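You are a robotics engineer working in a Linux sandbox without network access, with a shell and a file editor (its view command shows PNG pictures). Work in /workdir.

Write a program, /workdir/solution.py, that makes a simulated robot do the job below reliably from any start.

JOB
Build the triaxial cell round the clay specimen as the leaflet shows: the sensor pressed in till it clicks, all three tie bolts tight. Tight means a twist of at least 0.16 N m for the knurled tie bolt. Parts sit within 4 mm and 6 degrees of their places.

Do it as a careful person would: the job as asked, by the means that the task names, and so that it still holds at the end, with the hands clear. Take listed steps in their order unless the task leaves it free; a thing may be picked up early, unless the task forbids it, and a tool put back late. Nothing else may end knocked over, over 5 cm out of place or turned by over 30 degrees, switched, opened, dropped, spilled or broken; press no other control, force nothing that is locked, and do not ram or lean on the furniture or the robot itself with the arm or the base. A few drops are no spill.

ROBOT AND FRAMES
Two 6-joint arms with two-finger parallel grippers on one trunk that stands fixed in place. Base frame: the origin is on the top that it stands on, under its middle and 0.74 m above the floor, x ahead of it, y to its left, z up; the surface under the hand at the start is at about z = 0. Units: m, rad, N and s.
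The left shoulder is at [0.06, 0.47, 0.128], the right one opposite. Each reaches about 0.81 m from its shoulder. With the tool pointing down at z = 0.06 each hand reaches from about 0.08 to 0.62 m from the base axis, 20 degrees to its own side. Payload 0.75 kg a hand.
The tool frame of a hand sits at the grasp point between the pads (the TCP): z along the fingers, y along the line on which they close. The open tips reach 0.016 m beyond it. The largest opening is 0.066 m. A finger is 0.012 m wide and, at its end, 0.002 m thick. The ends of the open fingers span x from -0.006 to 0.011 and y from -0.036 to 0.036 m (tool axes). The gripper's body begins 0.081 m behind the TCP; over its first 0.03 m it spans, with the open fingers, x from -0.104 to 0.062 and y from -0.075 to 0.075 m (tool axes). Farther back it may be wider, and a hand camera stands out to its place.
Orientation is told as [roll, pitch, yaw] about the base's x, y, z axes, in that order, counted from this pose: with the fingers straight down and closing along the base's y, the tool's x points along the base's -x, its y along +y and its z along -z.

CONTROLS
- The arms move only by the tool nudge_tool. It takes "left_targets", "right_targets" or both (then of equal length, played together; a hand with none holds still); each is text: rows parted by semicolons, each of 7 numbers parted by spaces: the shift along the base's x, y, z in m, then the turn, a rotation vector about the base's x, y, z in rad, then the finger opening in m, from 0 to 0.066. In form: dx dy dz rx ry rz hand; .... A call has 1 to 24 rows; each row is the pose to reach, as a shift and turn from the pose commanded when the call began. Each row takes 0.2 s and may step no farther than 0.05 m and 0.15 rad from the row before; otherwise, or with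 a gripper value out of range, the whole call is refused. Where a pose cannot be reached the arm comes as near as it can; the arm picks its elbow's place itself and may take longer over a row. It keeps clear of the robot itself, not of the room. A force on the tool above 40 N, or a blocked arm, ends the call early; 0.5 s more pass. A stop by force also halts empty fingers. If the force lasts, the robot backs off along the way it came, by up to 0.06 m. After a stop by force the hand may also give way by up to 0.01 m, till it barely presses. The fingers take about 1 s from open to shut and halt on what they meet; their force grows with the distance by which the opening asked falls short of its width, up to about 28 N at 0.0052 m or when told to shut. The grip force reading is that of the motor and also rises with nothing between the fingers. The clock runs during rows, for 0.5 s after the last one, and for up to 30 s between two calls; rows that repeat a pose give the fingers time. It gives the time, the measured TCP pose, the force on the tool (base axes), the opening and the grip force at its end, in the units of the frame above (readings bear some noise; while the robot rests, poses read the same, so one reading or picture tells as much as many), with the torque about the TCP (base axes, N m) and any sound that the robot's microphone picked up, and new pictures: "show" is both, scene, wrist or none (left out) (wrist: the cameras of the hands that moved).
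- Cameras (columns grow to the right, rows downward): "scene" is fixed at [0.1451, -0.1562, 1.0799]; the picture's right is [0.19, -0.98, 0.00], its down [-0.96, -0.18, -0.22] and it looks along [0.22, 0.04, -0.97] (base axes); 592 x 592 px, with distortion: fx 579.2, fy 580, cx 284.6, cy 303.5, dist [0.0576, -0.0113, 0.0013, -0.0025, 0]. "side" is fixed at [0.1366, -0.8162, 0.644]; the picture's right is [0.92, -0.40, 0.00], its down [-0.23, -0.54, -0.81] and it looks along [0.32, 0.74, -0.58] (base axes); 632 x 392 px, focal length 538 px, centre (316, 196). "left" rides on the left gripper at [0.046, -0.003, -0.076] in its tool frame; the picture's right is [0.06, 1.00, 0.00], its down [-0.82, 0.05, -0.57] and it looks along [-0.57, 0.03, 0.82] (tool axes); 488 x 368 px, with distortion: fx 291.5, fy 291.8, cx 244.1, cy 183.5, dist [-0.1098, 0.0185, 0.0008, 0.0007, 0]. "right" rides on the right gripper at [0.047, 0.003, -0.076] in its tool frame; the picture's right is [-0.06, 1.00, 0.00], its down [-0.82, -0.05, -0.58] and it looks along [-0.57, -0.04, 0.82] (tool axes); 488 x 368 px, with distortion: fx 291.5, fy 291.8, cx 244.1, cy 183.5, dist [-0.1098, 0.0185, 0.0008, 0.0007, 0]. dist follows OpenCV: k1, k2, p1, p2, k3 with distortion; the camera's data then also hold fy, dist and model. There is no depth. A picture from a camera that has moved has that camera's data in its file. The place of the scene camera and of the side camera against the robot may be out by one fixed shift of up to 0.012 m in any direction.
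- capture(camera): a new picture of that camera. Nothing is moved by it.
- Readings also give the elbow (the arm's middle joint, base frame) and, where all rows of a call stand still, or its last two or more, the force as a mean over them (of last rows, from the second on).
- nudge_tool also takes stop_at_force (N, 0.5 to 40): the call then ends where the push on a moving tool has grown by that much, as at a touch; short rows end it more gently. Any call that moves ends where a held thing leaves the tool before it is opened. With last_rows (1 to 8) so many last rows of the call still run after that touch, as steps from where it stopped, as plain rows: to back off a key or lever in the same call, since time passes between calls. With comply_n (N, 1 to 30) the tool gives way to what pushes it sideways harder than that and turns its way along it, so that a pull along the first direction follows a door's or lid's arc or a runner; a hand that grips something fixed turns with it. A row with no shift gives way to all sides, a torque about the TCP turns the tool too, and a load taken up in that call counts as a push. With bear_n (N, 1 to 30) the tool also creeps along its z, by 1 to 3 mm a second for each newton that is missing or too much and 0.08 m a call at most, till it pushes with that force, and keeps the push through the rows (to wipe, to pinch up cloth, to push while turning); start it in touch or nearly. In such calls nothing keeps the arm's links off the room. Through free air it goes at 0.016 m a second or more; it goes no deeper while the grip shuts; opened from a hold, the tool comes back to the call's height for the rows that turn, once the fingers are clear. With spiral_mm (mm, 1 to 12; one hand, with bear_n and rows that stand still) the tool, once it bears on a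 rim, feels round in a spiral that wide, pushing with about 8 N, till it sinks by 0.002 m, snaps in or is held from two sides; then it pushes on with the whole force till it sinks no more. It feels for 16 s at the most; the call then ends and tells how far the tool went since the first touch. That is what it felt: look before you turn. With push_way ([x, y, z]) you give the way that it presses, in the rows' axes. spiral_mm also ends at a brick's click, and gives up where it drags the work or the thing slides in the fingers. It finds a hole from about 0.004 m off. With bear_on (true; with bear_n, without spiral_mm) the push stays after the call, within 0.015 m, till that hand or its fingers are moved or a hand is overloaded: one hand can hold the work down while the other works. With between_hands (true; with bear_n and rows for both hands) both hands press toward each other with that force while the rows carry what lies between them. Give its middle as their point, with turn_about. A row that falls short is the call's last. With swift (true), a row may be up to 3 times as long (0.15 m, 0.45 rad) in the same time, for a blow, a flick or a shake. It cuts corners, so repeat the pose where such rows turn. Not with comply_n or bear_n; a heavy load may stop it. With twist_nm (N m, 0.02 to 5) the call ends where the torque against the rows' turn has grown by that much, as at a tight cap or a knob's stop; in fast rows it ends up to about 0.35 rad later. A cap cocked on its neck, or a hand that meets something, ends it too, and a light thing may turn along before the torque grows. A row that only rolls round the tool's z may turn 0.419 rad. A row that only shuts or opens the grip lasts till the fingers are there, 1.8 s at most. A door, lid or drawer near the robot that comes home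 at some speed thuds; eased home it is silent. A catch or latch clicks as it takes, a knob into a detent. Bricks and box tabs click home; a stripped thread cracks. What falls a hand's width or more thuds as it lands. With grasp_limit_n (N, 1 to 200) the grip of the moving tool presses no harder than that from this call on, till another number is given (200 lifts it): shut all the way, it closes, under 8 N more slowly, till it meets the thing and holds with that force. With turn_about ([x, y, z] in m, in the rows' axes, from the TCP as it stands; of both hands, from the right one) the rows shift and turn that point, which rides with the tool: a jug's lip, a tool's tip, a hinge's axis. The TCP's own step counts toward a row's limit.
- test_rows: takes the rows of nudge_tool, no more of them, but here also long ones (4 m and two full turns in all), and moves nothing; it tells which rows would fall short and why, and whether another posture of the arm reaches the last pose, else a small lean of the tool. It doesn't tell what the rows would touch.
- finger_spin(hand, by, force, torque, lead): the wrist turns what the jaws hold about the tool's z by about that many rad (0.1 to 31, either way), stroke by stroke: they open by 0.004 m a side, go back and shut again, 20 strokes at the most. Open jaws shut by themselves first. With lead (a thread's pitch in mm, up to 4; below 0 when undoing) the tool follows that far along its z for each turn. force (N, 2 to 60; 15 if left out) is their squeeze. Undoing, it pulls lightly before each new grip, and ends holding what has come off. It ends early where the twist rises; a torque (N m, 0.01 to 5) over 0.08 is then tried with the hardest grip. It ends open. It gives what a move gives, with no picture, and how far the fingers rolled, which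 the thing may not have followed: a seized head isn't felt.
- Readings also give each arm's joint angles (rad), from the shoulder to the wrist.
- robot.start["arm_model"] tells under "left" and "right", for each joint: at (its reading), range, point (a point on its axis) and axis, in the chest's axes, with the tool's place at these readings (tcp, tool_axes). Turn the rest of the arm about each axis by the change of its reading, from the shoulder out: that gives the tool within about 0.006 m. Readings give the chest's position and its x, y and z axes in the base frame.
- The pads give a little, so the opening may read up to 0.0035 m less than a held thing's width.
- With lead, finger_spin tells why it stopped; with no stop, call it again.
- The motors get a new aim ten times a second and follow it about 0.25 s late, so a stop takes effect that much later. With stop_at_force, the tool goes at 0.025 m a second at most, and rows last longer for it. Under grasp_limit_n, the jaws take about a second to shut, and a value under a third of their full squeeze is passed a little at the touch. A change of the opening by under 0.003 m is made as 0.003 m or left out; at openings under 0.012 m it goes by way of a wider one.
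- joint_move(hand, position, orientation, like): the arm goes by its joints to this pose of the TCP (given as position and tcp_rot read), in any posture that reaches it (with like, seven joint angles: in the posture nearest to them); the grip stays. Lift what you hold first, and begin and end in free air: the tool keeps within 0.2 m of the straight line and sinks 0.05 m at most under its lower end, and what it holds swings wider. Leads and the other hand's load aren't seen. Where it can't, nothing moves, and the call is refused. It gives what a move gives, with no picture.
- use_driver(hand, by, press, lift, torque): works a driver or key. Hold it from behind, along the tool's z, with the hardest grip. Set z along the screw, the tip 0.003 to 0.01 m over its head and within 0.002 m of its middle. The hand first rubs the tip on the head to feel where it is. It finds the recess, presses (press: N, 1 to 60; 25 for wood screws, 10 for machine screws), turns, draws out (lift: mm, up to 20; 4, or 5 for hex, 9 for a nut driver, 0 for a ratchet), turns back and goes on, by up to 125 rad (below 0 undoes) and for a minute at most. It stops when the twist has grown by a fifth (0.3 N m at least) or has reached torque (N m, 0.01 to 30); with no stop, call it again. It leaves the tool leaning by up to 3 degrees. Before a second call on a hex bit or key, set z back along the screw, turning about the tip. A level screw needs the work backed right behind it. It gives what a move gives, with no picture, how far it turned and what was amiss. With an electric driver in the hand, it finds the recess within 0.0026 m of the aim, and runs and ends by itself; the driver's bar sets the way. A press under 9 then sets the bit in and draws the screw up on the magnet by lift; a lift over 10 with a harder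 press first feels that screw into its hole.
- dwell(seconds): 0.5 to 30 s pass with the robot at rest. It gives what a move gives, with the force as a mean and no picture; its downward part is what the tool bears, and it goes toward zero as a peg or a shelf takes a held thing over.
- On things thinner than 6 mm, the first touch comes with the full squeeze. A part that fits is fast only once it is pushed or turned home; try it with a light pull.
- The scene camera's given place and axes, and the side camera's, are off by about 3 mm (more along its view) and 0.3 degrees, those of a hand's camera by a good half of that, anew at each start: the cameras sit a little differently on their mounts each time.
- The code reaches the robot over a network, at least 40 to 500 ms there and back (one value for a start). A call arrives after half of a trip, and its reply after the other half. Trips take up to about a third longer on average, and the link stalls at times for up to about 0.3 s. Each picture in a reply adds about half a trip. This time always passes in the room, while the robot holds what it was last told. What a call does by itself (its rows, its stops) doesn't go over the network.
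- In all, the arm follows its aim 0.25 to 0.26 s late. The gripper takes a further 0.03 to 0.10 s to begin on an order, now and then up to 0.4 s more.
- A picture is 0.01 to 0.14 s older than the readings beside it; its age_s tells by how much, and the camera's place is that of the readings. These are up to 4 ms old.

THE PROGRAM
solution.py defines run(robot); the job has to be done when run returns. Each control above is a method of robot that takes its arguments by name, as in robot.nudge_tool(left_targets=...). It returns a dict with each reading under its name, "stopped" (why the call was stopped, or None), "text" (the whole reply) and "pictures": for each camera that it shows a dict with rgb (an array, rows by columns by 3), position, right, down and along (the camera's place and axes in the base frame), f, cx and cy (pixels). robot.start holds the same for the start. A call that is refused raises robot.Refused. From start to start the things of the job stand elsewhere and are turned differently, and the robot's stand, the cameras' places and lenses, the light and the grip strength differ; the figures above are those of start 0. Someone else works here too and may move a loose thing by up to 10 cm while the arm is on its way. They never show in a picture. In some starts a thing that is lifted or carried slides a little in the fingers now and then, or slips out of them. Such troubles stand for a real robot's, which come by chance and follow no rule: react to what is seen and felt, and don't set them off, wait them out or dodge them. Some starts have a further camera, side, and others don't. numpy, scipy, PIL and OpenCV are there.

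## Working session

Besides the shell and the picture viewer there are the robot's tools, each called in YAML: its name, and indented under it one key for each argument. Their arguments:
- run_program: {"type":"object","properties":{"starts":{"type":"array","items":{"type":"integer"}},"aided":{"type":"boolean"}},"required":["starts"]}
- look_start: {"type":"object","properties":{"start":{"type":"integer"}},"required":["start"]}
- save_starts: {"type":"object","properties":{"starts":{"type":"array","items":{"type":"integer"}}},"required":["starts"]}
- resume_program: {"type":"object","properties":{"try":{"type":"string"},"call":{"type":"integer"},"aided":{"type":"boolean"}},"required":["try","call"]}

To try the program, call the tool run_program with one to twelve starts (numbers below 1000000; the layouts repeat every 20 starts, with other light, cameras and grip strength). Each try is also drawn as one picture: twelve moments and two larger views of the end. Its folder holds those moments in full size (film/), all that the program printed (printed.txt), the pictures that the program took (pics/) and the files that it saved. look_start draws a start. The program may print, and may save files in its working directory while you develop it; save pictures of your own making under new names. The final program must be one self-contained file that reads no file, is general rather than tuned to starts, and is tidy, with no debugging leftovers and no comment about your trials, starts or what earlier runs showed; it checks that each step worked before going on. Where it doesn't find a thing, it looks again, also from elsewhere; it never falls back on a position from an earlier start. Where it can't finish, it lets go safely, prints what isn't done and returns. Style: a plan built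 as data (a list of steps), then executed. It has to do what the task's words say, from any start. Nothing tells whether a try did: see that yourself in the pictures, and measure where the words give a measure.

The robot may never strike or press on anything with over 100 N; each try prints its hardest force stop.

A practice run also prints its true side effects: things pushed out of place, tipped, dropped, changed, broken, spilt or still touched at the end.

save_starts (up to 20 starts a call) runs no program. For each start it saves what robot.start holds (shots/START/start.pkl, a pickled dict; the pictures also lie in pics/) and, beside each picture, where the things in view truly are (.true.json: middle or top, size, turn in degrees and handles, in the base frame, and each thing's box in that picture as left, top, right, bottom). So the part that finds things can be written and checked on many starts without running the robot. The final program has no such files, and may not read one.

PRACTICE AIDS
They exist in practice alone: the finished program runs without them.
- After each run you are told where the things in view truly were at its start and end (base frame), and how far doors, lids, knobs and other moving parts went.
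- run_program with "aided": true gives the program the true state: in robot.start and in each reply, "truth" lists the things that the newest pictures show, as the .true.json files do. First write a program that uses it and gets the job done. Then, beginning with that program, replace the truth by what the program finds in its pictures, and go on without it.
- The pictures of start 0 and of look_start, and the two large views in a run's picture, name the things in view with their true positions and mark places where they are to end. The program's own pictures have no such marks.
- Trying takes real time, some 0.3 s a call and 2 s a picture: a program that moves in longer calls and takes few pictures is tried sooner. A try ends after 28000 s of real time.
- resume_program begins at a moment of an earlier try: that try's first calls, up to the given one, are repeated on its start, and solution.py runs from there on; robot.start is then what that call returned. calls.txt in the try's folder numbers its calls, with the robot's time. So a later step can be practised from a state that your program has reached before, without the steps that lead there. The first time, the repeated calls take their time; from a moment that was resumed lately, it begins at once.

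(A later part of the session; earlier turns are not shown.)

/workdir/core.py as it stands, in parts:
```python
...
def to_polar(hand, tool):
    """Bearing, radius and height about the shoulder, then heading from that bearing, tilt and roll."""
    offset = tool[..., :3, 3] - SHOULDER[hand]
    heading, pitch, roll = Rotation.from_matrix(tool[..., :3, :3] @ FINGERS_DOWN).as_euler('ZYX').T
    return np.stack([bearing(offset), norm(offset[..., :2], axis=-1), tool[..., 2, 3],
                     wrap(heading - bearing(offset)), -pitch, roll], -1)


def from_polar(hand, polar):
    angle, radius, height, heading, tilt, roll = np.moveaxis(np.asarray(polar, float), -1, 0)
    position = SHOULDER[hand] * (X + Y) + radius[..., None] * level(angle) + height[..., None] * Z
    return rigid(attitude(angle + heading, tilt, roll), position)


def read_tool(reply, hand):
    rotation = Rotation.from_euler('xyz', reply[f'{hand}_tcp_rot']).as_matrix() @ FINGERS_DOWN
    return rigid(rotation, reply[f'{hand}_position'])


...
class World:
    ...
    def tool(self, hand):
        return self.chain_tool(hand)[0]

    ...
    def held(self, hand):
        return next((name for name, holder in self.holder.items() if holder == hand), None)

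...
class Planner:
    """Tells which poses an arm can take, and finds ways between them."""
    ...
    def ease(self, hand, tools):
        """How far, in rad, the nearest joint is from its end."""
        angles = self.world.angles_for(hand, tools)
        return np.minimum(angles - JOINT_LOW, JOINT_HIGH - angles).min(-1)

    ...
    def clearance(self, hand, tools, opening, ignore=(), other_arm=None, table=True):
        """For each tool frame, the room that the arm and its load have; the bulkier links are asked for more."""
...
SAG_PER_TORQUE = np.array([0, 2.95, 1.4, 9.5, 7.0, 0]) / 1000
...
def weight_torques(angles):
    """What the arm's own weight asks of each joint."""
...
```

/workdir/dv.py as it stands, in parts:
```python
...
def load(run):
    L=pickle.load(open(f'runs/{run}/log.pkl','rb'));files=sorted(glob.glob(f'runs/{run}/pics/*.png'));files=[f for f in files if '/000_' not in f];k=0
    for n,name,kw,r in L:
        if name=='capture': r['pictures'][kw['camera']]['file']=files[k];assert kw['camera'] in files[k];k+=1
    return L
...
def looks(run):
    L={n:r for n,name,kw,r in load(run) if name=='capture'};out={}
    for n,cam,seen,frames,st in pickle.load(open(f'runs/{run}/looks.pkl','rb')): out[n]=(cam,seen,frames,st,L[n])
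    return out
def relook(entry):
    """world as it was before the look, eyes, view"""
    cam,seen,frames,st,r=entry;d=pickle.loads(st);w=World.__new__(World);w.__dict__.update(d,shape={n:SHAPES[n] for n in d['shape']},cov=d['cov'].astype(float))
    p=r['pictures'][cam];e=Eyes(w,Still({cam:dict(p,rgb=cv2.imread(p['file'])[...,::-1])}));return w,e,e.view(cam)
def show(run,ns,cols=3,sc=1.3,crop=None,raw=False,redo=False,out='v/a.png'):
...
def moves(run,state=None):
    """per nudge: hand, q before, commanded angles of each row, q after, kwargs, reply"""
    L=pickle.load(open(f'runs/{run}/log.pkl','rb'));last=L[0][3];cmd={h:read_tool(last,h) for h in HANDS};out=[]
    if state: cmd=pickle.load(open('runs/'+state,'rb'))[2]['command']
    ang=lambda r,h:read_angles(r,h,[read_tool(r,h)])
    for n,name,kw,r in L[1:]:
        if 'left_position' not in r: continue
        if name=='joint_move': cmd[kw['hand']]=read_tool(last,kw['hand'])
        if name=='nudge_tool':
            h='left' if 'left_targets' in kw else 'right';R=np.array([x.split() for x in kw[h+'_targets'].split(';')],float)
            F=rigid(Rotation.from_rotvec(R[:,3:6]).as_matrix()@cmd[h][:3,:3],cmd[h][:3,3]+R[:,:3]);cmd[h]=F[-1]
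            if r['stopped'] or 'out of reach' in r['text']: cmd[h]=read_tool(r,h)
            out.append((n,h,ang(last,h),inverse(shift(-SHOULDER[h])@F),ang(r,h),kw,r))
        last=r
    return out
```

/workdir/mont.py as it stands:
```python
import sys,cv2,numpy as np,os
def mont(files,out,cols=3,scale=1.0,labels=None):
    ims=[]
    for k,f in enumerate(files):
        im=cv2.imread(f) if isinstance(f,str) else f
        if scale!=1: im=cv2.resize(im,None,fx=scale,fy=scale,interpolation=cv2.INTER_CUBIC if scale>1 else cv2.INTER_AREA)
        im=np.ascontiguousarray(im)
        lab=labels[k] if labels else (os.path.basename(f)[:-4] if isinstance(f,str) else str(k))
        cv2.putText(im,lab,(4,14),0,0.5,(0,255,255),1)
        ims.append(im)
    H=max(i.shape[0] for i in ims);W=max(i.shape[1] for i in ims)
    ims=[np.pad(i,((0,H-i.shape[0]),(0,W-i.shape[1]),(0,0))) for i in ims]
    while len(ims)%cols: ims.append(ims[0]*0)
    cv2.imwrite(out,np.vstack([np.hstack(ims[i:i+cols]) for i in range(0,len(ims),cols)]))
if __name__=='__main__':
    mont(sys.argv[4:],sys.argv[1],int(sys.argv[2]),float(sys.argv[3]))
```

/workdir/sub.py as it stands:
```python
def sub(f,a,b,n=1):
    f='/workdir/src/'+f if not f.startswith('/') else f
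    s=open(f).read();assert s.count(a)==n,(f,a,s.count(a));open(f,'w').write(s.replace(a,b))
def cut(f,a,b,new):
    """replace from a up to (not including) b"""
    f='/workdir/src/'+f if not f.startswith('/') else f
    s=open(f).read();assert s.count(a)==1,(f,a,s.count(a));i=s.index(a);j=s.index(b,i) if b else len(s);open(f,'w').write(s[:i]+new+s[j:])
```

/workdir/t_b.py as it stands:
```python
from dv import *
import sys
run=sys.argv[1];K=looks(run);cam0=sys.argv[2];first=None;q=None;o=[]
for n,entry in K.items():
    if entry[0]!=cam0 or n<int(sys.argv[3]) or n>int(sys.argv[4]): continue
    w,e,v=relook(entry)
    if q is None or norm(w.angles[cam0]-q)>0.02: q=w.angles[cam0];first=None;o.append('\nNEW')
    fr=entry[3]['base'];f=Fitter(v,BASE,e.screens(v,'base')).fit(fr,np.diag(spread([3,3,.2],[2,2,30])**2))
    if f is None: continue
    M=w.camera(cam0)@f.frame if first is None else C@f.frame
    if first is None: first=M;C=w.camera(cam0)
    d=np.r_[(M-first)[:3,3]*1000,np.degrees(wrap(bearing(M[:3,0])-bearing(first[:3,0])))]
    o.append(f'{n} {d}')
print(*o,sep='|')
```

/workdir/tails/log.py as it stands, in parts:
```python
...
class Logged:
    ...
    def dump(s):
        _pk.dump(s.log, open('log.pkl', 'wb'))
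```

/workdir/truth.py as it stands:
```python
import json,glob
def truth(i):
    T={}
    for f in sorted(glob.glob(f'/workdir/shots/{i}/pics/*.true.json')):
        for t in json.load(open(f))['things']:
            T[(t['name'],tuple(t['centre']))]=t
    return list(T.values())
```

```bash
cd /workdir && sed -i "s/entry\[3\]\['base'\]/entry[2]['base']/" t_b.py; python3 t_b.py 021_start17 left 313 800; python3 t_b.py 021_start8 left 295 800
```

```text
NEW|326 [0. 0. 0. 0.]|331 [-0.3  0.2 -0.6 -0. ]|335 [-0.4  0.3 -0.9 -0. ]|338 [-0.5  0.3 -1.  -0. ]|342 [-0.6  0.3 -1.2 -0.1]|345 [-0.7  0.1 -1.4 -0.2]|351 [-0.9  0.1 -2.1 -0.2]|362 [-1.   0.2 -2.8 -0.2]|373 [-0.9  0.3 -3.2 -0.2]|387 [-1.   0.3 -3.4 -0.2]|399 [-1.   0.4 -3.5 -0.2]|410 [-1.   0.4 -3.5 -0.1]|421 [-1.   0.4 -3.5 -0.1]|431 [-1.   0.4 -3.5 -0.1]|434 [-1.1  0.5 -3.4 -0.2]|
NEW|452 [0. 0. 0. 0.]|458 [-0.5  0.4 -1.  -0. ]|463 [-0.8  0.6 -1.2 -0.1]|467 [-1.2  0.6 -1.4 -0.2]|471 [-1.2  0.5 -1.5 -0.2]|474 [-1.   0.4 -1.5 -0.1]|479 [-1.4  0.8 -1.7 -0.3]|491 [-1.5  1.  -1.6 -0.3]|501 [-1.1  1.  -1.6 -0.1]|513 [-1.5  1.  -1.5 -0.3]|525 [-1.5  1.1 -1.6 -0.3]|537 [-1.2  1.1 -1.6 -0.1]|549 [-1.2  1.1 -1.6 -0.1]|561 [-1.4  0.9 -1.6 -0.3]|571 [-1.4  1.  -1.6 -0.3]|581 [-1.5  0.9 -1.3 -0.3]|593 [-1.4  0.8 -1.3 -0.2]|605 [-1.5  0.8 -1.2 -0.3]|608 [-0.  -1.6 -1.8 -3.1]|
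NEW|625 [0. 0. 0. 0.]|628 [ 0.  -0.3 -0.  -0. ]|633 [ 0.1 -0.4 -0.1 -0. ]|639 [ 0.1 -0.5 -0.3 -0.1]|643 [ 0.1 -0.6 -0.4 -0.1]|647 [ 0.1 -0.6 -0.5 -0.1]|651 [ 0.1 -0.6 -0.6 -0.1]|656 [-0.  -0.6 -0.8 -0.1]|662 [ 1.  -2.9 -1.1  0.6]|674 [-0.2 -0.5 -1.8 -0.1]|686 [ 0.8 -2.7 -1.8  0.5]|697 [-0.2 -0.4 -2.  -0.1]|711 [ 1.  -2.7 -1.9  0.6]|723 [ 0.9 -2.7 -1.9  0.6]|736 [ 0.9 -2.8 -2.   0.6]|748 [-0.1 -0.5 -2.1 -0.1]|751 [-0.1 -0.5 -2.1 -0.1]|
NEW|768 [0. 0. 0. 0.]|774 [-0.4 -0.1 -0.6 -0.2]|780 [-0.6 -0.  -1.3 -0.1]|784 [-0.7 -0.1 -1.6 -0. ]|787 [-0.9 -0.2 -2.1 -0.1]|791 [-1.1 -0.2 -2.6 -0.1]

NEW|310 [0. 0. 0. 0.]|313 [-0.1  0.  -0.3  0. ]|317 [-0.2  0.1 -0.7  0. ]|320 [-0.3  0.1 -0.9 -0. ]|323 [-0.3  0.1 -1.1  0. ]|326 [-0.3  0.1 -1.3  0. ]|332 [-0.3  0.2 -1.8  0.1]|345 [-0.3  0.3 -2.3  0. ]|357 [-0.3  0.3 -2.5  0.1]|371 [-0.3  0.3 -2.6  0.1]|383 [-0.3  0.3 -2.7  0.1]|395 [-0.3  0.3 -2.7  0. ]|408 [-0.3  0.4 -2.7  0. ]|419 [ 0.9 -1.4 -2.9 -1.7]|431 [ 2.8 -2.  -2.8 -0.3]|434 [ 2.8 -2.  -2.8 -0.3]|
NEW|452 [0. 0. 0. 0.]|456 [-0.   0.1 -0.2 -0. ]|462 [ 0.   0.4 -0.5 -0. ]|465 [-0.1  0.4 -0.6 -0. ]|468 [-0.2  0.3 -0.8 -0. ]|472 [-0.2  0.3 -0.9 -0. ]|476 [-0.3  0.4 -1.2 -0.1]|481 [-0.4  0.4 -1.4 -0. ]|486 [-0.6  0.4 -1.8 -0. ]|499 [-1.   0.4 -2.7  0. ]|511 [-1.1  0.6 -2.9  0.1]|522 [-1.4  0.4 -3.1  0. ]|525 [-1.3  0.5 -3.1  0. ]
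```

```bash
cd /workdir && cat > dl <<'E'
#!/bin/bash
# ./dl run [from-pattern] [to-pattern]: compact dev log
f=runs/$1/dev.txt
grep -v "^left\|^right\|^chest\|^time_s" $f | sed -n "/${2:-.}/,/${3:-NEVER}/p" | sed -e 's/ rows t=/@/; s/ miss//; s/ look left ok:/ L:/; s/ look right ok:/ R:/; s/ look scene ok:/ S:/; s/ move / /; s/000000000000[0-9]*//; s/; the commanded pose is now the measured one//; s/stopped in row/STOP/; s/(right hand)//; s/(left hand)//; s/the torque grew by the amount asked/TW/' | awk '/STEP|TAKE/{print ""} {printf "%s|", $0} END{print ""}' | tr -s ' '
E
./dl 021_start17 "STROKE 9 3.25" "STEP 9"; ./dl 021_start8 "STROKE 6 4.95" "STEP 9"; python3 -c "
from dv import *
show('021_start17',[581,593,605,608,604,607],cols=3,sc=1.3)"
```

```text
 STROKE 9 3.25 None [-0.35, 0.34, -0.05] [18.4, 21.6, 13.4]| 579 grip r 42 -> 41.7 0.0 | 580 R: hd b2 | 581 L: be hd sr b2 BAD tube| offset head [-1.3 0.3 0.4] lean 0.3| offset bolt 2 [ 0.6 0.1 -6.7] lean 0.9| 583 r 40@1188 [-0.7 -1.2 -0. ] | 584 R: be hd sr b1 b2 | 585 r 1@1190 [ 0.1 -0.3 -4.2] | 586 r 1@1191 [ 0.5 -0.3 5.5] | 587 r 1@1193 [ 1. 1. -2.8] | 588 grip r 0 -> 26.9 28.4 | 590 r 40@1206 [ 1.3 -0.7 -2.3] | STROKE 10 3.25 None [0.31, -0.41, 0.12] [-16.0, -20.6, -14.6]| 591 grip r 42 -> 42.0 0.0 | 592 R: hd b2 | 593 L: be hd sr b2 BAD tube| offset head [-1.3 0.3 0.4] lean 0.3| offset bolt 2 [ 0.6 0.2 -7.2] lean 0.8| 595 r 40@1218 [ 0.6 0.7 -5.9] | 596 R: be hd sr b1 b2 | 597 r 1@1219 [-0.6 -0.8 -0.7] | 598 r 1@1221 [ 0.4 0.9 -0.7] | 599 r 1@1222 [-1.4 -1.2 6. ] | 600 grip r 0 -> 26.9 28.1 | 602 r 40@1234 [ 1. -1.2 4.5] | STROKE 11 3.25 None [-0.31, 0.44, -0.04] [18.2, 20.1, 14.3]| 603 grip r 42 -> 41.9 0.0 | 604 R: hd b2 | 605 L: be hd sr b2 BAD tube| offset head [-1.3 0.3 0.4] lean 0.3| offset bolt 2 [ 0.6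 0.2 -7.7] lean 0.8| 606 r 8@1238 [ 1.8 -0.5 -29.9] | 607 R: hd rm b2 | 608 L: hd te b2 BAD base sensor| offset bolt 2 [ 1. -0.3 -7.6] lean 0.3|
STEP 9 bolt 3 call 609 cpu 86|
 STROKE 6 4.95 None [-0.12, -0.14, 0.07] [0.7, 2.0, -0.1]| 406 grip r 42 -> 42.4 0.0 | 407 R: hd rm b1 | 408 L: be hd sr te b1 | offset head [-0.3 0.2 0.1] lean 0.0| offset bolt 1 [ 1.2 1.3 -7.2] lean 0.9| 411 r 60@840 [-0.1 -0.6 -0.3] | 412 R: be hd b1 | 413 grip r 0 -> 26.8 33.3 | 416 r 60@862 [0.7 3. 0.3] | STROKE 7 4.95 None [0.38, -0.22, 0.46] [-0.3, 0.2, -2.7]| 417 grip r 42 -> 42.0 0.1 | 418 R: hd rm b1 | 419 L: be hd sr te b1 | offset head [0.2 0.1 0.3] lean 0.1| offset bolt 1 [ 0.4 1.7 -7.9] lean 0.8| 422 r 60@879 [-0.4 0.6 -1.5] | 423 R: be hd b1 | 424 r 1@881 [1.1 0.8 0.7] | 425 r 1@882 [-0.4 -0.8 0.1] | 426 grip r 0 -> 26.8 33.3 | 428 r 60@892 [ -1. -12.9 6.7] STOP 5 : the held thing left the tool| STROKE 8 4.95 STOP 5 : the held thing left the tool [0.18, -0.19, 0.0] [-4.6, -6.5, -0.6]| 429 grip r 42 -> 41.8 0.0 | 430 R: be hd b1 | 431 L: be hd sr te b1 | offset head [0.5 0.3 0.3] lean 0.1| offset bolt 1 [ 0.9 0.7 -7.8] lean 0.7| 432 r 8@898 [1.3 1.2 8.5] | 433 R: be hd b1 | 434 L: be hd sr te b1 | offset bolt 1 [ 0.8 0.7 -7.8] lean 0.7|
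STEP 8 bolt 2 call 435 cpu 64|
TAKE bolt 2 right cost 1.2 [28. 7.]| 437 r 12@906 [ 1.1 0.4 -0.4] | 438 R: be b1 b2 | 439 r 5@909 [-0.1 -0.4 0.1] | 440 R: be b2 | 441 r 1@911 [-0.6 0.2 -1.1] | 442 r 2@913 [-0.9 0.4 0.9] | 443 R: be b2 | 444 r 1@915 [0.6 0.5 0.9] | 445 grip r 0 -> 26.8 32.5 | 446 r 5@919 [ 0.3 0.5 -2.5] | 447 R: be te b1 b2 | in hand vs plan [ 0.6 -0.5 -1.8 -3.2 -4.7 -0.8]| 448 l 6@922 [0.1 0.1 1.3] | 450 r 28@930 [ 1.2 -0.8 0.8] | 451 R: hd sr b2 | 452 L: be hd te b1 b2 | 453 r 3@933 [-0.5 0.3 -2.2] | 454 r 1@935 [ 0.2 0.4 -0.4] | 455 R: hd sr b2 | 456 L: be hd te b1 b2 | 457 r 1@937 [ 1.3 0.7 -2.3] | 458 r 1@939 [ 0.5 -0.1 -1.3] | 459 r 1@940 [ 0.1 0.5 -2.2] | 460 r 1@942 [ 0. -0.2 -2.3] | 461 R: hd b2 | 462 L: be hd te b1 b2 | 463 r 2@945 [-0.3 0.5 1. ] | 464 R: hd b2 | 465 L: be hd te b1 b2 | 466 r 1@947 [0.1 0.2 1. ] | 467 R: hd b2 | 468 L: be hd te b1 b2 | offset bolt 2 [ 1.1 0.8 -0. ] lean 0.1| 469 r 1@949 [-0.1 0.9 0.2] | 470 r 1@951 [-0.3 -0.4 1.5] | 471 R: hd b2 | 472 L: be hd te b1 b2 | offset bolt 2 [-0.6 -0.6 1.7] lean 0.3| 473 r 1@953 [-0.3 -0.2 1.4] | 474 r 1@955 [ 0.2 -0.6 -0.3] | 475 R: hd b2 | 476 L: be hd te b1 b2 | offset bolt 2 [ 0.4 -0.7 -1. ] lean 0.3| 477 r 1@957 [-0.1 -0.3 0.6] | 478 r 1@958 [-0.1 -0.5 0.4] | 479 r 2@960 [ 0.1 -0.3 -0.2] | 480 R: hd b2 | 481 L: be hd te b1 b2 | offset bolt 2 [-0.1 -1. -1.4] lean 0.3| offset bolt 2 [-0.1 -1. -1.4] lean 0.3| 483 r 36@971 [ 4.1 -4. 0.5] | STROKE 0 2.9 None [0.01, 0.0, 0.03] [-3.1, -11.2, -7.6]| 484 grip r 42 -> 41.8 0.1 | 485 R: be hd rm b2 b3 BAD bolt 1| 486 L: be hd te b1 b2 | offset head [ 0.6 -0.1 0.4] lean 0.1| offset bolt 2 [-0. -1.8 -4.5] lean 0.3| 489 r 60@989 [ 0.7 -0.1 3.1] | 490 R: be hd sr b2 | 491 r 1@991 [-0.9 -0. -1.1] | 492 r 1@993 [ 0.3 -0.2 0.9] | 493 grip r 0 -> 26.2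 33.4 | 496 r 60@1010 [ 0.1 -2.2 1.2] | STROKE 1 4.95 None [-0.19, 0.06, 0.04] [1.6, 0.1, -0.2]| 497 grip r 42 -> 42.3 0.1 | 498 R: be hd rm b2 b3 BAD bolt 1| 499 L: be hd te b1 b2 | offset head [ 0.6 -0.1 0.5] lean 0.1| offset bolt 2 [ 0.4 -1. -5. ] lean 0.7| 502 r 60@1027 [-0.3 -0.9 3. ] | 503 R: be hd sr b2 | 504 r 1@1029 [-0.2 0.1 1.1] | 505 grip r 0 -> 26.8 33.0 | 508 r 60@1046 [ 0.3 -1. 1. ] | STROKE 2 4.95 None [0.05, -0.17, -0.02] [-0.8, -1.2, 0.6]| 509 grip r 42 -> 41.5 0.0 | 510 R: be hd rm b1 b2 b3 | 511 L: be hd te b1 b2 | offset head [ 0.5 -0.1 0.6] lean 0.1| offset bolt 2 [ 0.5 -0.8 -6.1] lean 0.8| 514 r 60@1064 [-0.6 -0.7 0.3] | 515 R: be hd sr b2 | 516 r 1@1066 [ 0.2 1. -1.2] | 517 r 1@1067 [-0.2 0.7 -0.7] | 518 grip r 0 -> 26.8 33.2 | 519 r 60@1074 [ 1.1 -2.5 1. ] STOP 12 : TW| STROKE 3 4.95 STOP 12 : TW [-0.25, 0.02, -0.09] [-4.8, -7.6, 0.0]| 520 grip r 42 -> 41.8 0.0 | 521 R: be hd sr b2 | 522 L: be hd te b1 b2 | offset head [ 0.4 -0.1 0.9] lean 0.2| offset bolt 2 [ 0.6 -0.7 -5.5] lean 0.6| 523 r 8@1080 [-1.4 1. -8.3] | 524 R: be hd sr b1 b2 | 525 L: be hd te b1 b2 | offset bolt 2 [ 0.8 -0.7 -5. ] lean 0.4|
STEP 9 bolt 3 call 526 cpu 71|
```

View /workdir/v/a.png

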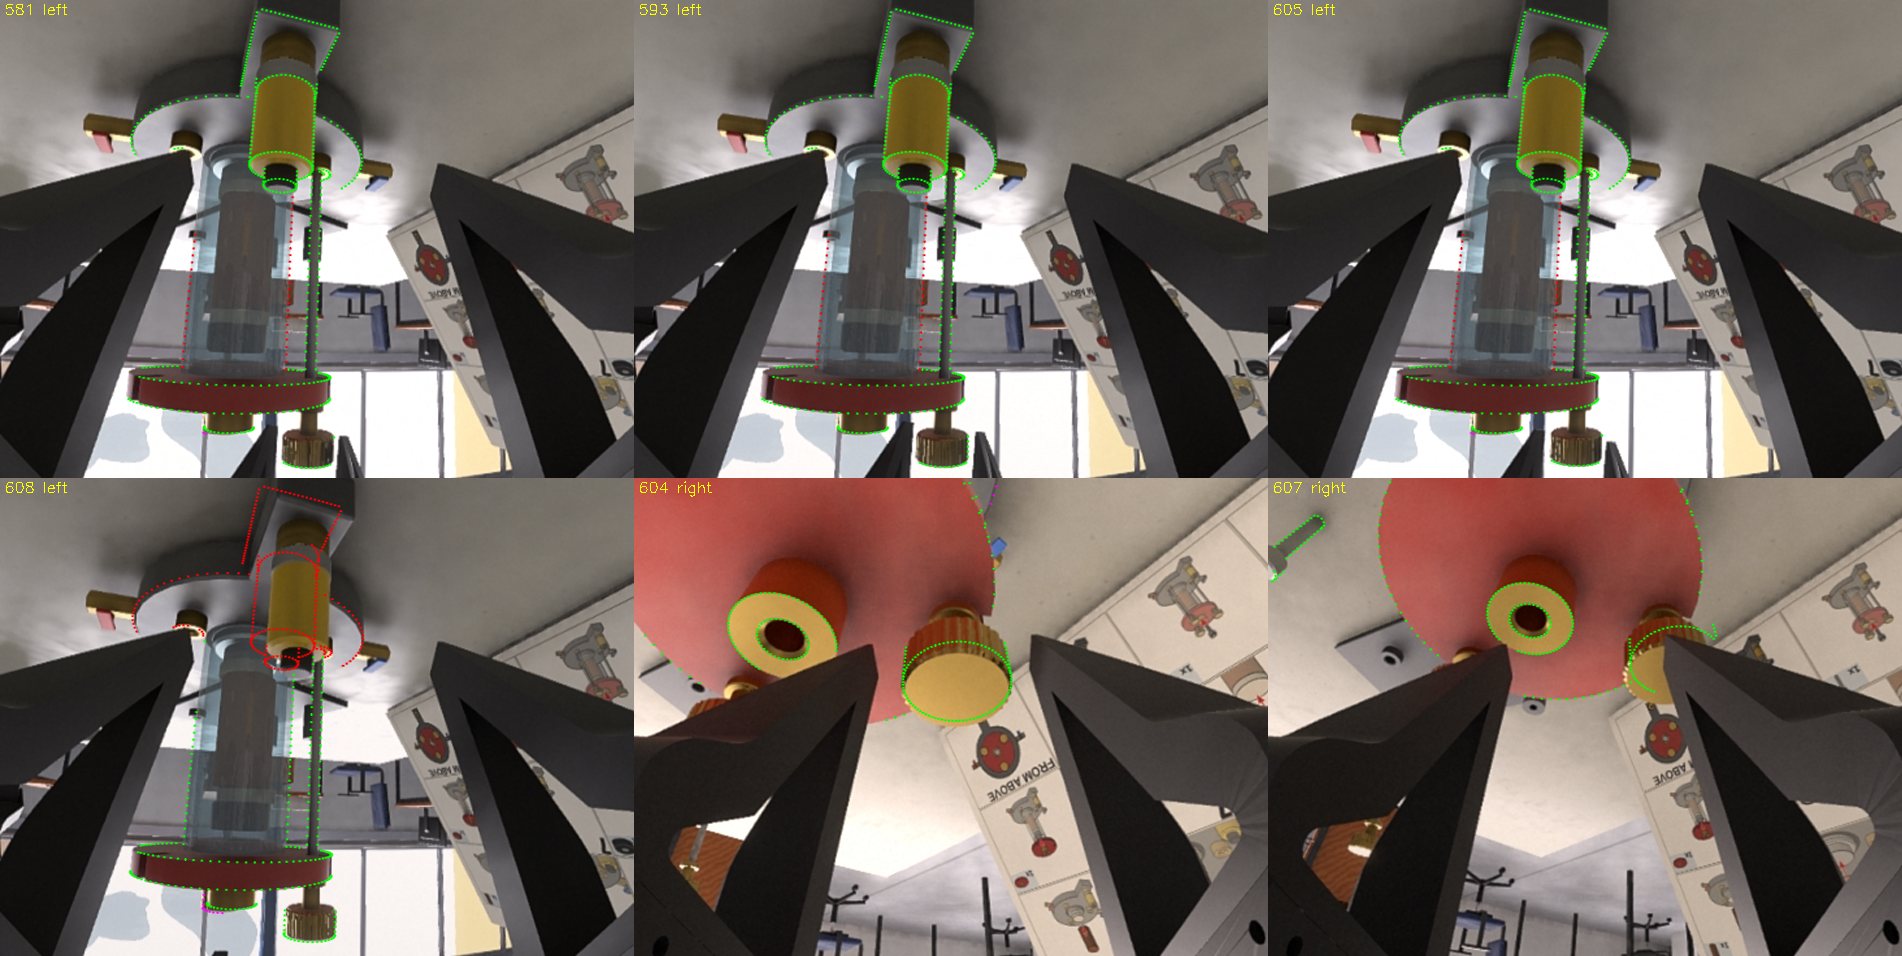

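```bash
cd /workdir && ./dl 021_start4 "STEP 0" "STEP 5" | cut -c1-3300; cat > t_r.py <<'E'
from dv import *
for run in ['021_start4','021_start8','021_start18']:
    K=looks(run);n=max(K);w,e,v=relook(K[n]);p=Planner(w);h='right';name=w.held(h)
    t=w.tool(h);print(run,n,name,to_polar(h,t)*[57,1000,1000,57,57,57],np.degrees(w.angles[h]),p.clearance(h,t[None],w.opening[h])*1000)
    a,r,z,hd,ti,ro=to_polar(h,t)
    for rise in (0.03,0.07,0.12,0.18):
        T=from_polar(h,[(a,r-pl,z+rise,hd,ti,ro) for pl in (-.06,0,.07,.16)]);print(rise,p.ease(h,T)*100,p.clearance(h,T,w.opening[h])*1000)
E
python3 t_r.py
```

```text
STEP 0 sensor call 46 cpu 31|
TAKE sensor right cost 2.0 [ 3.9 -23.4]| 47 r 8@139 [-1.5 -1.1 -0.2] | 48 R: sr | 49 r 4@142 [0.3 0.4 1.1] | 50 R: sr | 51 r 1@144 [ 0.2 -0.6 1.5] | 52 r 1@145 [0.2 0.1 1.1] | 53 r 4@147 [0.5 1.4 0.6] | 54 R: sr | 55 r 1@149 [0.1 0.5 0. ] | 56 grip r 0 -> 21.9 29.5 | 57 r 5@153 [ 0.4 1. -0.6] | 58 R: sr | in hand vs plan [ 0.3 0. -0.7 2.7 -10.9 -1.6]| 60 l 25@160 [-1.8 1.6 -0.9] | 62 r 21@166 [ 0.6 -0.1 -2.2] | 63 R: be cy sr te rm | 64 L: be s1 s2 te b1 BAD sensor| 65 r 2@169 [-0.6 -0.6 -1. ] | 66 R: be cy sr te rm | 67 L: be sr s1 s2 te b1 | 68 r 2@171 [-0.6 0.4 2. ] | 69 r 1@173 [-0.5 0.4 0.8] | 70 R: be cy sr te rm | 71 L: be sr s1 s2 te b1 | offset sensor [-0.7 0.3 0.6] lean 0.2| 72 r 4@175 [-0.5 -0.4 3.1] | 73 R: be cy sr te rm | 74 L: be sr s1 s2 te b1 | offset sensor [-0.3 -0.7 1.3] lean 0.3| 76 R: be cy sr te rm | 77 L: be sr s1 s2 te b1 | 78 grip r 37 -> 37.0 0.0 | 79 r 8@183 [-0.1 -1.1 -1.4] | 80 R: be cy sr te rm | 81 L: be sr s1 s2 te b1 | offset sensor [-0.6 -0.2 0.2] lean 0.1|
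STEP 1 stone 1 call 82 cpu 35|
TAKE stone 1 right cost 1.0 [-52.7 -0. ]| 84 l 25@193 [ 1.2 -0.6 0.5] | 86 r 21@200 [-0.9 3.3 0.7] | 87 R: hd s1 cp te | 88 r 6@202 [-0.9 -1.6 -0.3] | 89 R: s1 cp te | 90 r 1@204 [-0.1 1.1 1.3] | 91 r 1@205 [ 0.3 -0.7 0.1] | 92 r 2@207 [-0.3 0.5 0.8] | 93 R: s1 cp te | 94 grip r 0 -> 33.3 29.3 | 95 r 5@211 [0. 0.1 0.1] | 96 R: cp te BAD stone 1| in hand vs plan [-0.3 -0.3 -1.7 -3. -1.9 -2.5]| 98 l 24@218 [1.4 1.7 3.3] | 99 r 16@223 [-0.5 2.1 3.7] | 100 R: be s1 s2 | 101 L: be s2 te rm BAD stone 1| 102 r 3@226 [ 0.8 -0.1 0.1] | 103 R: be s1 s2 | 104 L: be s1 s2 te rm | 105 r 2@228 [ 0.6 0. -0.3] | 106 R: be s1 s2 | 107 L: be s1 s2 te rm | offset stone 1 [ 0.6 -0.1 -0.4] lean 0.1| 108 r 2@230 [-0.8 0.2 1.9] | 109 R: be s1 s2 | 110 L: be s2 te rm | offset stone 1 [-0.3 0.1 0.4] lean 0.0| 111 grip r 49 -> 49.3 0.0 | 112 r 8@235 [1.7 1.4 0.9] | 113 R: be cy s1 s2 | 114 L: be s1 s2 te rm | offset stone 1 [-0. -0.1 -0.1] lean 0.4|
STEP 2 clay call 115 cpu 38|
TAKE clay left cost 0.5 [ 0.2 22.5]| 116 l 12@242 [ 1.7 0.7 -1.3] | 117 L: cy | 118 l 4@244 [ 1.6 -1.4 3. ] | 119 L: cy | 120 l 1@246 [-2. 1.1 -2.3] | 121 l 1@247 [ 1.8 -0.3 1.9] | 122 l 1@248 [-1.2 0.3 -1.2] | 123 l 4@251 [ 0.6 -0. 0.6] | 124 L: cy | 125 grip l 0 -> 34.7 3.1 | 126 l 5@256 [ 1.8 -0.7 -3.1] | 127 L: cy | in hand vs plan [-0.7 0.6 -0.8 4.2 12.3 0.4]| 128 r 17@262 [-0.7 -0.1 1.3] | 130 l 22@268 [ 2.1 -1.1 -4.5] | 131 L: be cy s1 s2 rm | 132 R: be cy sr s1 s2 te rm | 133 l 2@270 [ 0.7 0.4 -2.8] | 134 l 1@272 [ 1.1 -0.4 -0.7] | 135 L: be cy s1 s2 rm | 136 R: be cy sr s2 te rm BAD stone 1| 137 l 2@274 [-0.5 2.5 -0.1] | 138 l 1@276 [-0.5 0.3 4. ] | 139 l 1@277 [-0.8 0. -4.1] | 140 l 1@278 [1.1 0.7 0.7] | 141 L: be cy s2 | 142 R: be cy sr s1 s2 te rm | offset clay [1.2 0.8 0.8] lean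 0.0| 143 l 1@280 [0.2 0.1 1.4] | 144 l 1@282 [0.7 0.8 0.8] | 145 L: be cy s2 | 146 R: be cy sr s1 s2 te rm | offset clay [1. 1.1 0.7] lean 0.1| 147 l 1@283 [ 0.5 -0.6 5.9] | 148 l 1@285 [-0.6 2. -4. ] | 149 L: be cy s2 | 150 R: be cy sr s2 te rm | offset clay [-0.8 2.7 -3.8] lean 0.5| 151 l 1@287 [ 0.3 0.7 -4.3] | 152 l 1@288 [ 0.4 0.1 -2.1] | 153 l 1@289 [0.4 0.6 1. ] | 154 L: be cy s2 | 155 R: be cy sr s2 te rm | offset clay [-0.1 0.9 0.1] lean 0.2| 156 grip l 49 -> 48.599999999999994 0.1 | 157 l 7@294 [-0.8 0.5 0. ] | 158 L: be cy s2 rm | 159 R: be cy sr s2 te rm | offset clay [-0.9 2. 0.3] lean 0.2|
STEP 3 stone 2 call 160 cpu 42|
TAKE stone 2 right cost 1.1 [15.3 7.5]| 162 l 32@305 [-0.3 1.1 1.7] | 164 r 22@312 [ 0.5 -0.7 -2.9] | 165 R: s2 | 166 r 5@315 [-1.2 -2.1 -2.1] | 167 R: s2 | 168 r 1@316 [-0.7 -1.1 2.8] | 169 r 1@318 [-0.6 -1.3 -0.3] | 170 r 1@319 [1.7 1. 4.7] | 171 r 3@321 [ 1.1 -1.7 0.6] | 172 R: s2 | 173 r 1@323 [ 0.2 -0.8 -0.3] | 174 grip r 0 -> 33.6 29.1 | 175 r 5@326 [-0.3 -0.2 3.5] | 176 R: s2 | in hand vs plan [ 0.1 0.3 0.6 -22.2 8.8 0.9]| 178 l 24@334 [-0.4 -0.8 1.8] | 180 r 24@341 [ 0.2 -0.5 -2.6] | 181 R: be hd cy sr s2 te | 182 L: be cy sr s2 rm b1 | 183 r 2@344 [-0.3 -0.1 -2.3] | 184 r 1@345 [-0.3 -0.8 -1.1] | 185 R: be hd cy sr s2 te | 186 L: be cy sr s2 rm b1 | 187 r 2@347 [ 0.2 0.1 -1.5] | 188 r 1@349 [ 0.7 -1.1 -0.3] | 189 R: be hd cy sr s2 te | 190 L: be cy sr rm b1 BAD stone 2| offset stone 2 [ 1.1 -1.2 -0.2] lean 0.6| 191 r 1@351 [0.3 0.4 0.3] | 192 R: be hd cy sr s2 te | 193 L: be cy sr s2 rm b1 | offset stone 2 [1. 0.5 0.3] lean 0.0| 194 r 1@353 [0.8 0.6 0.4] | 195 r 1@354 [-0.6 -0.5 -1.5] | 196 R: be hd cy sr s2 te | 197 L: be cy sr rm b1 BAD stone 2| offset stone 2 [ 0.1 -0.4 -1.3] lean 0.2| 198 r 1@356 [-0.7 0.5 1.8] | 199 R: be hd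 cy sr s2 te | 200 L: be cy sr rm b1 BAD stone 2| offset stone 2 [-0.2 0.9 0.1] lean 0.2| 201 grip r 49 -> 48.599999999999994 0.1 | 202 r 8@360 [-0.8 -0.7 0.3] | 203 R: be hd cy sr s2 cp te | 204 L: be cy sr s2 rm b1 b2 | offset stone 2 [-0.2 0.5 0. ] lean 0.1|
STEP 4 cap call 205 cpu 46|
TAKE cap right cost 1.8 [ 96.7 -22.5]| 207 r 27@372 [-0.5 -0. 1.9] | 208 R: hd cp te | 209 r 6@374 [-0.8 0.7 -2. ] | 210 R: cp te | 211 r 1@376 [-0.3 0. 0.5] | 212 r 3@378 [-0.3 -0.3 -0.7] | 213 R: cp te | 214 grip r 0 -> 33.4 29.4 | 215 r 5@382 [-0.5 -1.3 -0.8] | 216 R: cp te | in hand vs plan [ 0.4 -0.1 0.8 0.9 -4.2 -4. ]| 217 l 5@385 [0.2 0.2 0.4] | 220 r 36@401 [ 0.4 -1.7 -0.1] | 221 R: be sr cp rm | 222 L: be cy sr cp rm b1 BAD stone 2| 223 r 2@403 [-0.2 0.2 1.2] | 224 R: be sr cp rm | 225 L: be cy sr cp rm BAD stone 2| 226 r 2@405 [ 0.6 -0.4 -0.7] | 227 R: be sr cp rm | 228 L: be cy sr s2 cp rm | offset cap [ 0.2 0. -0.7] lean 0.3| 229 r 1@407 [0.7 0.6 1.6] | 230 R: be sr cp rm | 231 L: be cy sr cp rm | offset cap [-0.1 1.2 0.5] lean 0.5| 232 grip r 49 -> 48.5 0.0 | 233 r 8@412 [-0.8 1.3 0.8] | 234 R: be sr cp rm | 235 L: be cy sr rm b1 b2 BAD cap| offset cap [1. 0.8 0.6] lean 0.7|
STEP 5 tube call 236 cpu 54|
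021_start4 336 bolt 1 [ 26.3 350.6 231.7  20.4  -8.    1.5] [ 26.8   0.7  89.    0.9  96.6 -19.5] [6.6]
0.03 [31.1 38.3 40.7 35.9] [53.1 36.6 47.9 56. ]
0.07 [15.3 24.2 27.2 23.1] [50.  56.  48.8 56. ]
0.12 [-12.2   4.4   9.6   6.9] [41.  56.  50.2 56. ]
0.18 [-35.8 -33.2 -15.1 -14.1] [42.4 44.8 56.  56. ]
021_start8 537 bolt 3 [ 19.2 335.8 233.3  -0.3  -8.    0. ] [ 19.9   1.5  87.7  -0.6 100.    1. ] [8.3]
0.03 [24.9 32.3 34.8 30.1] [56.  38.3 47.1 48.1]
0.07 [ 8.7 18.  21.3 17.2] [53.8 56.  56.  56. ]
0.12 [-20.8  -2.1   3.5   1. ] [46. 56. 56. 56.]
0.18 [-40.8 -48.2 -21.7 -20.2] [43.  48.4 56.  56. ]
021_start18 617 bolt 3 [  8.7 405.6 233.5   1.1  -0.2  -0.1] [ 6.8  5.7 81.9  2.3 92.3 -0.3] [7.7]
0.03 [35.5 45.6 50.1 47.7] [46.4 37.7 56.  56. ]
0.07 [17.2 30.8 36.4 34.6] [42.4 56.  56.  56. ]
0.12 [-20.1   8.9  18.   18. ] [40.6 51.5 56.  56. ]
0.18 [-22.4 -29.4  -9.5  -4.1] [41.8 43.7 56.  56. ]
```

```bash
cd /workdir && python3 - <<'E'
from dv import *
L=pickle.load(open('runs/021_start4/log.pkl','rb'))
for n,name,kw,r in L:
    if r.get('stopped'): print(n,name,r['stopped'],r['right_ft_force'],[l for l in r['text'].split('\n') if 'heard' in l])
for s in (4,8,17,18):
    L=pickle.load(open(f'runs/021_start{s}/log.pkl','rb'))
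    print(s,[(n,l[:60]) for n,name,kw,r in L for l in r['text'].split('\n') if 'heard' in l or 'reach' in l])
E
cat > t_f.py <<'E'
from dv import *
import sys
D={}
for run in sys.argv[1:]:
    for n,h,q0,C,q1,kw,r in moves(run):
        if len(C)<4 or r['stopped'] or 'reach' in r['text'] or 'twist_nm' in kw or len(C)==24: continue
        if np.abs(C[-2]-C[-3]).max()>1e-4: continue
        push=C[-2]-C[-1];way=np.sign(push)*(np.abs(push)>0.0018)
        tq=weight_torques(q1);e=C[-2]-(q1-SAG_PER_TORQUE*tq)
        D.setdefault((run,h),[]).append(np.r_[n,len(C),way,e*1000,tq,(q1-q0)*1000,push*1000,r[h+'_gripper_force'],r['time_s']])
D={k:np.array(v) for k,v in D.items()};pickle.dump(D,open('/tmp/D.pkl','wb'))
for k,A in D.items():
    o=[]
    for j in range(6):
        m=A[:,2+j]!=0;w=A[m,2+j];e=A[m,8+j];x=np.linalg.lstsq(np.c_[np.ones(len(w)),w],e,rcond=None)[0];res=e-x[0]-x[1]*w
        o.append('%5.1f b%4.1f/%4.1f s%3.1f'%(x[0],x[1],np.abs(A[m,26+j]).mean(),1.48*np.median(np.abs(res))))
    print(k[0][4:],k[1][0],len(A),'|'.join(o))
E
python3 t_f.py 021_start4 021_start8 021_start17 021_start18
```

```text
303 nudge_tool stopped in row 5 (left hand): the force on the tool passed its limit at 40 N (the readings are from after the stop); the commanded pose is now the measured one [1.6, 0.7, 0.6] []
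4 [(75, 'heard: snap')]
8 [(78, 'heard: snap')]
17 [(76, 'heard: snap')]
18 [(102, 'heard: snap')]
start4 l 56 -10.5 b-0.4/ 2.1 s8.6| 16.7 b23.6/19.7 s17.5|  3.3 b12.5/ 8.6 s30.8| 17.2 b 3.7/ 2.7 s21.3|-14.3 b 7.6/ 3.4 s36.0|-16.0 b 3.5/ 2.8 s19.8
start4 r 85   7.1 b 3.1/ 2.2 s6.1| 17.6 b23.8/19.1 s16.2|  0.6 b 6.4/ 7.7 s25.3|-13.9 b-1.7/ 2.5 s18.2| -9.9 b 5.5/ 3.1 s20.7| 10.9 b 3.2/ 2.7 s10.5
start8 l 94  -8.2 b 1.9/ 2.2 s7.1| 23.2 b24.3/19.4 s14.1| -9.0 b 7.5/ 7.8 s12.1| 22.2 b 2.9/ 2.6 s8.4| -3.3 b 2.0/ 3.2 s9.9|-15.9 b 5.0/ 2.8 s14.8
start8 r 98   8.9 b-1.1/ 2.2 s8.7| 15.1 b17.9/16.7 s20.8| 20.1 b 5.9/ 7.8 s47.1| -8.2 b 0.8/ 2.5 s20.7|-26.3 b 1.2/ 3.2 s51.5|  6.9 b 0.8/ 2.8 s13.6
start17 l 52  -9.4 b 3.2/ 2.1 s5.6| 18.7 b26.3/19.1 s15.4|  2.3 b10.0/ 8.1 s30.2| 23.3 b 1.8/ 2.6 s21.8|-14.7 b 1.0/ 3.2 s23.4|-22.3 b 2.2/ 2.8 s16.5
start17 r 225   2.5 b 6.7/ 2.2 s9.8|  7.0 b20.3/20.0 s33.0| 28.8 b-3.5/ 8.5 s45.7| -3.5 b 4.0/ 2.6 s23.5|-38.4 b-3.3/ 3.5 s50.0| -1.6 b 5.5/ 2.8 s17.5
start18 r 124   8.3 b 2.3/ 2.1 s10.3| 13.6 b18.5/18.4 s9.7| 14.6 b 5.3/ 7.8 s17.0| -8.4 b 4.0/ 2.5 s23.5|-17.2 b 0.2/ 3.1 s15.9|  1.1 b 2.1/ 2.7 s11.6
start18 l 83  -7.3 b 1.3/ 2.2 s3.4| 16.0 b22.9/18.6 s16.2|  1.5 b 7.4/ 7.9 s27.6| 16.9 b 3.7/ 2.6 s20.6|-10.0 b 4.3/ 3.2 s17.4|-11.7 b 5.4/ 2.8 s20.5
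```

```bash
cd /workdir && python3 - <<'E'
from sub import *
sub('/workdir/dv.py',"cmd[kw['hand']]=read_tool(last,kw['hand'])","cmd[kw['hand']]=read_tool({'x_position':kw['position'],'x_tcp_rot':kw['orientation']},'x')")
E
python3 t_f.py 021_start4 021_start8 021_start17 021_start18; ./dl 021_start4 "STEP 6" "STEP 7"
```

```text
start4 l 56   0.4 b 2.9/ 2.2 s1.9|  0.3 b20.4/18.9 s5.2|  0.0 b 7.6/ 8.0 s5.2| -0.5 b 1.6/ 2.6 s1.9|  1.1 b 4.4/ 3.2 s5.4| -0.5 b 1.6/ 2.8 s2.7
start4 r 85   0.8 b 3.2/ 2.2 s1.6|  0.0 b19.3/18.5 s5.5| -0.9 b 7.7/ 7.9 s5.0| -0.0 b 2.4/ 2.6 s1.7|  0.5 b 3.6/ 3.2 s3.4|  0.9 b 2.6/ 2.8 s3.0
start8 l 94  -0.3 b 2.6/ 2.2 s0.8| -1.0 b19.6/18.7 s5.6| -1.4 b 6.3/ 8.0 s2.9| -0.8 b 2.2/ 2.6 s2.1|  0.4 b 2.8/ 3.2 s2.8| -0.3 b 2.7/ 2.8 s2.5
start8 r 98  -0.1 b 2.1/ 2.2 s1.6|  0.3 b17.4/16.1 s6.1|  0.0 b 7.8/ 7.8 s3.0|  0.8 b 2.9/ 2.6 s2.5| -0.7 b 3.1/ 3.2 s3.3|  0.0 b 3.7/ 2.8 s3.6
start17 l 52  -0.2 b 2.5/ 2.2 s2.7| -2.3 b21.5/18.3 s7.3| -1.4 b 7.1/ 8.0 s5.4| -1.6 b 3.0/ 2.6 s3.4| -0.3 b 3.2/ 3.2 s4.3|  0.0 b 3.1/ 2.8 s4.4
start17 r 225  -0.2 b 3.3/ 2.2 s1.7|  2.0 b19.8/19.3 s4.7| -3.6 b 8.7/ 8.0 s6.8| -0.1 b 2.5/ 2.6 s1.7|  0.6 b 3.2/ 3.2 s4.7|  1.0 b 3.9/ 2.8 s3.0
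start18 r 124  -0.1 b 2.2/ 2.2 s1.3|  0.0 b18.9/17.7 s4.3| -0.9 b 7.1/ 8.0 s2.9|  0.2 b 2.2/ 2.5 s1.7| -0.6 b 2.9/ 3.2 s2.6|  0.2 b 2.8/ 2.8 s2.1
start18 l 83  -0.9 b 3.0/ 2.2 s2.2| -4.5 b18.9/17.9 s8.0|  1.5 b 7.3/ 8.0 s6.3|  1.3 b 4.0/ 2.6 s4.8| -1.6 b 3.9/ 3.2 s6.0| -1.4 b 3.8/ 2.8 s5.9

STEP 6 head call 286 cpu 58|
TAKE head left cost 1.3 [-119. 30.]| 287 l 18@493 [ 0.6 -0.8 -1.7] | 288 L: hd | 289 l 5@496 [1.8 0.3 0.2] | 290 L: hd | 291 l 1@497 [ 1.2 -0. -0.4] | 292 l 3@499 [0.1 0.2 0.6] | 293 L: hd | 294 grip l 0 -> 27.7 29.0 | 295 l 5@503 [-0.2 2.1 -2.3] | 296 L: hd | in hand vs plan [-0.1 -0.3 -0.5 -2.7 -0.4 2.7]| 298 r 22@510 [ 0.4 -0.6 2.6] | 300 l 35@519 [0.4 1.1 0.5] | 301 L: hd | 302 R: be hd sr te | 303 l 2@521 [ 1.1 -0.8 -17.7] STOP 5 : the force on the tool passed its limit at 40 N (the readings are from after the stop)| 304 l 3@523 [ 1.6 -2. -3.4] | 305 l 1@525 [ 0.2 -2. 2.4] | 306 l 1@526 [ 0.3 0.1 -5.2] | 307 L: hd | 308 R: be hd sr te | 309 l 1@528 [-0.1 -1. 2.9] | 310 l 1@529 [0.1 0.4 6.8] | 311 l 2@531 [-0.6 -0.8 -0.2] | 312 L: hd | 313 R: be hd sr te | offset head [-0.5 -0.7 -0.2] lean 0.4| 314 l 1@533 [-0.2 0.4 8.2] | 315 l 2@535 [-0.5 0.1 5.9] | 316 L: hd | 317 R: be hd sr te | offset head [-0.3 -0.6 5.5] lean 0.7| 318 l 4@538 [ 1. -0.5 1.7] | 319 L: hd | 320 R: be hd sr te | offset head [ 1. -0.4 0.5] lean 0.3| 321 grip l 42 -> 41.8 0.0 | 322 l 8@542 [ 0.6 -0.3 12.2] | 323 L: hd | 324 R: be hd sr te | offset head [ 0.9 -0.4 0.4] lean 0.1|
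STEP 7 bolt 1 call 325 cpu 62|
```

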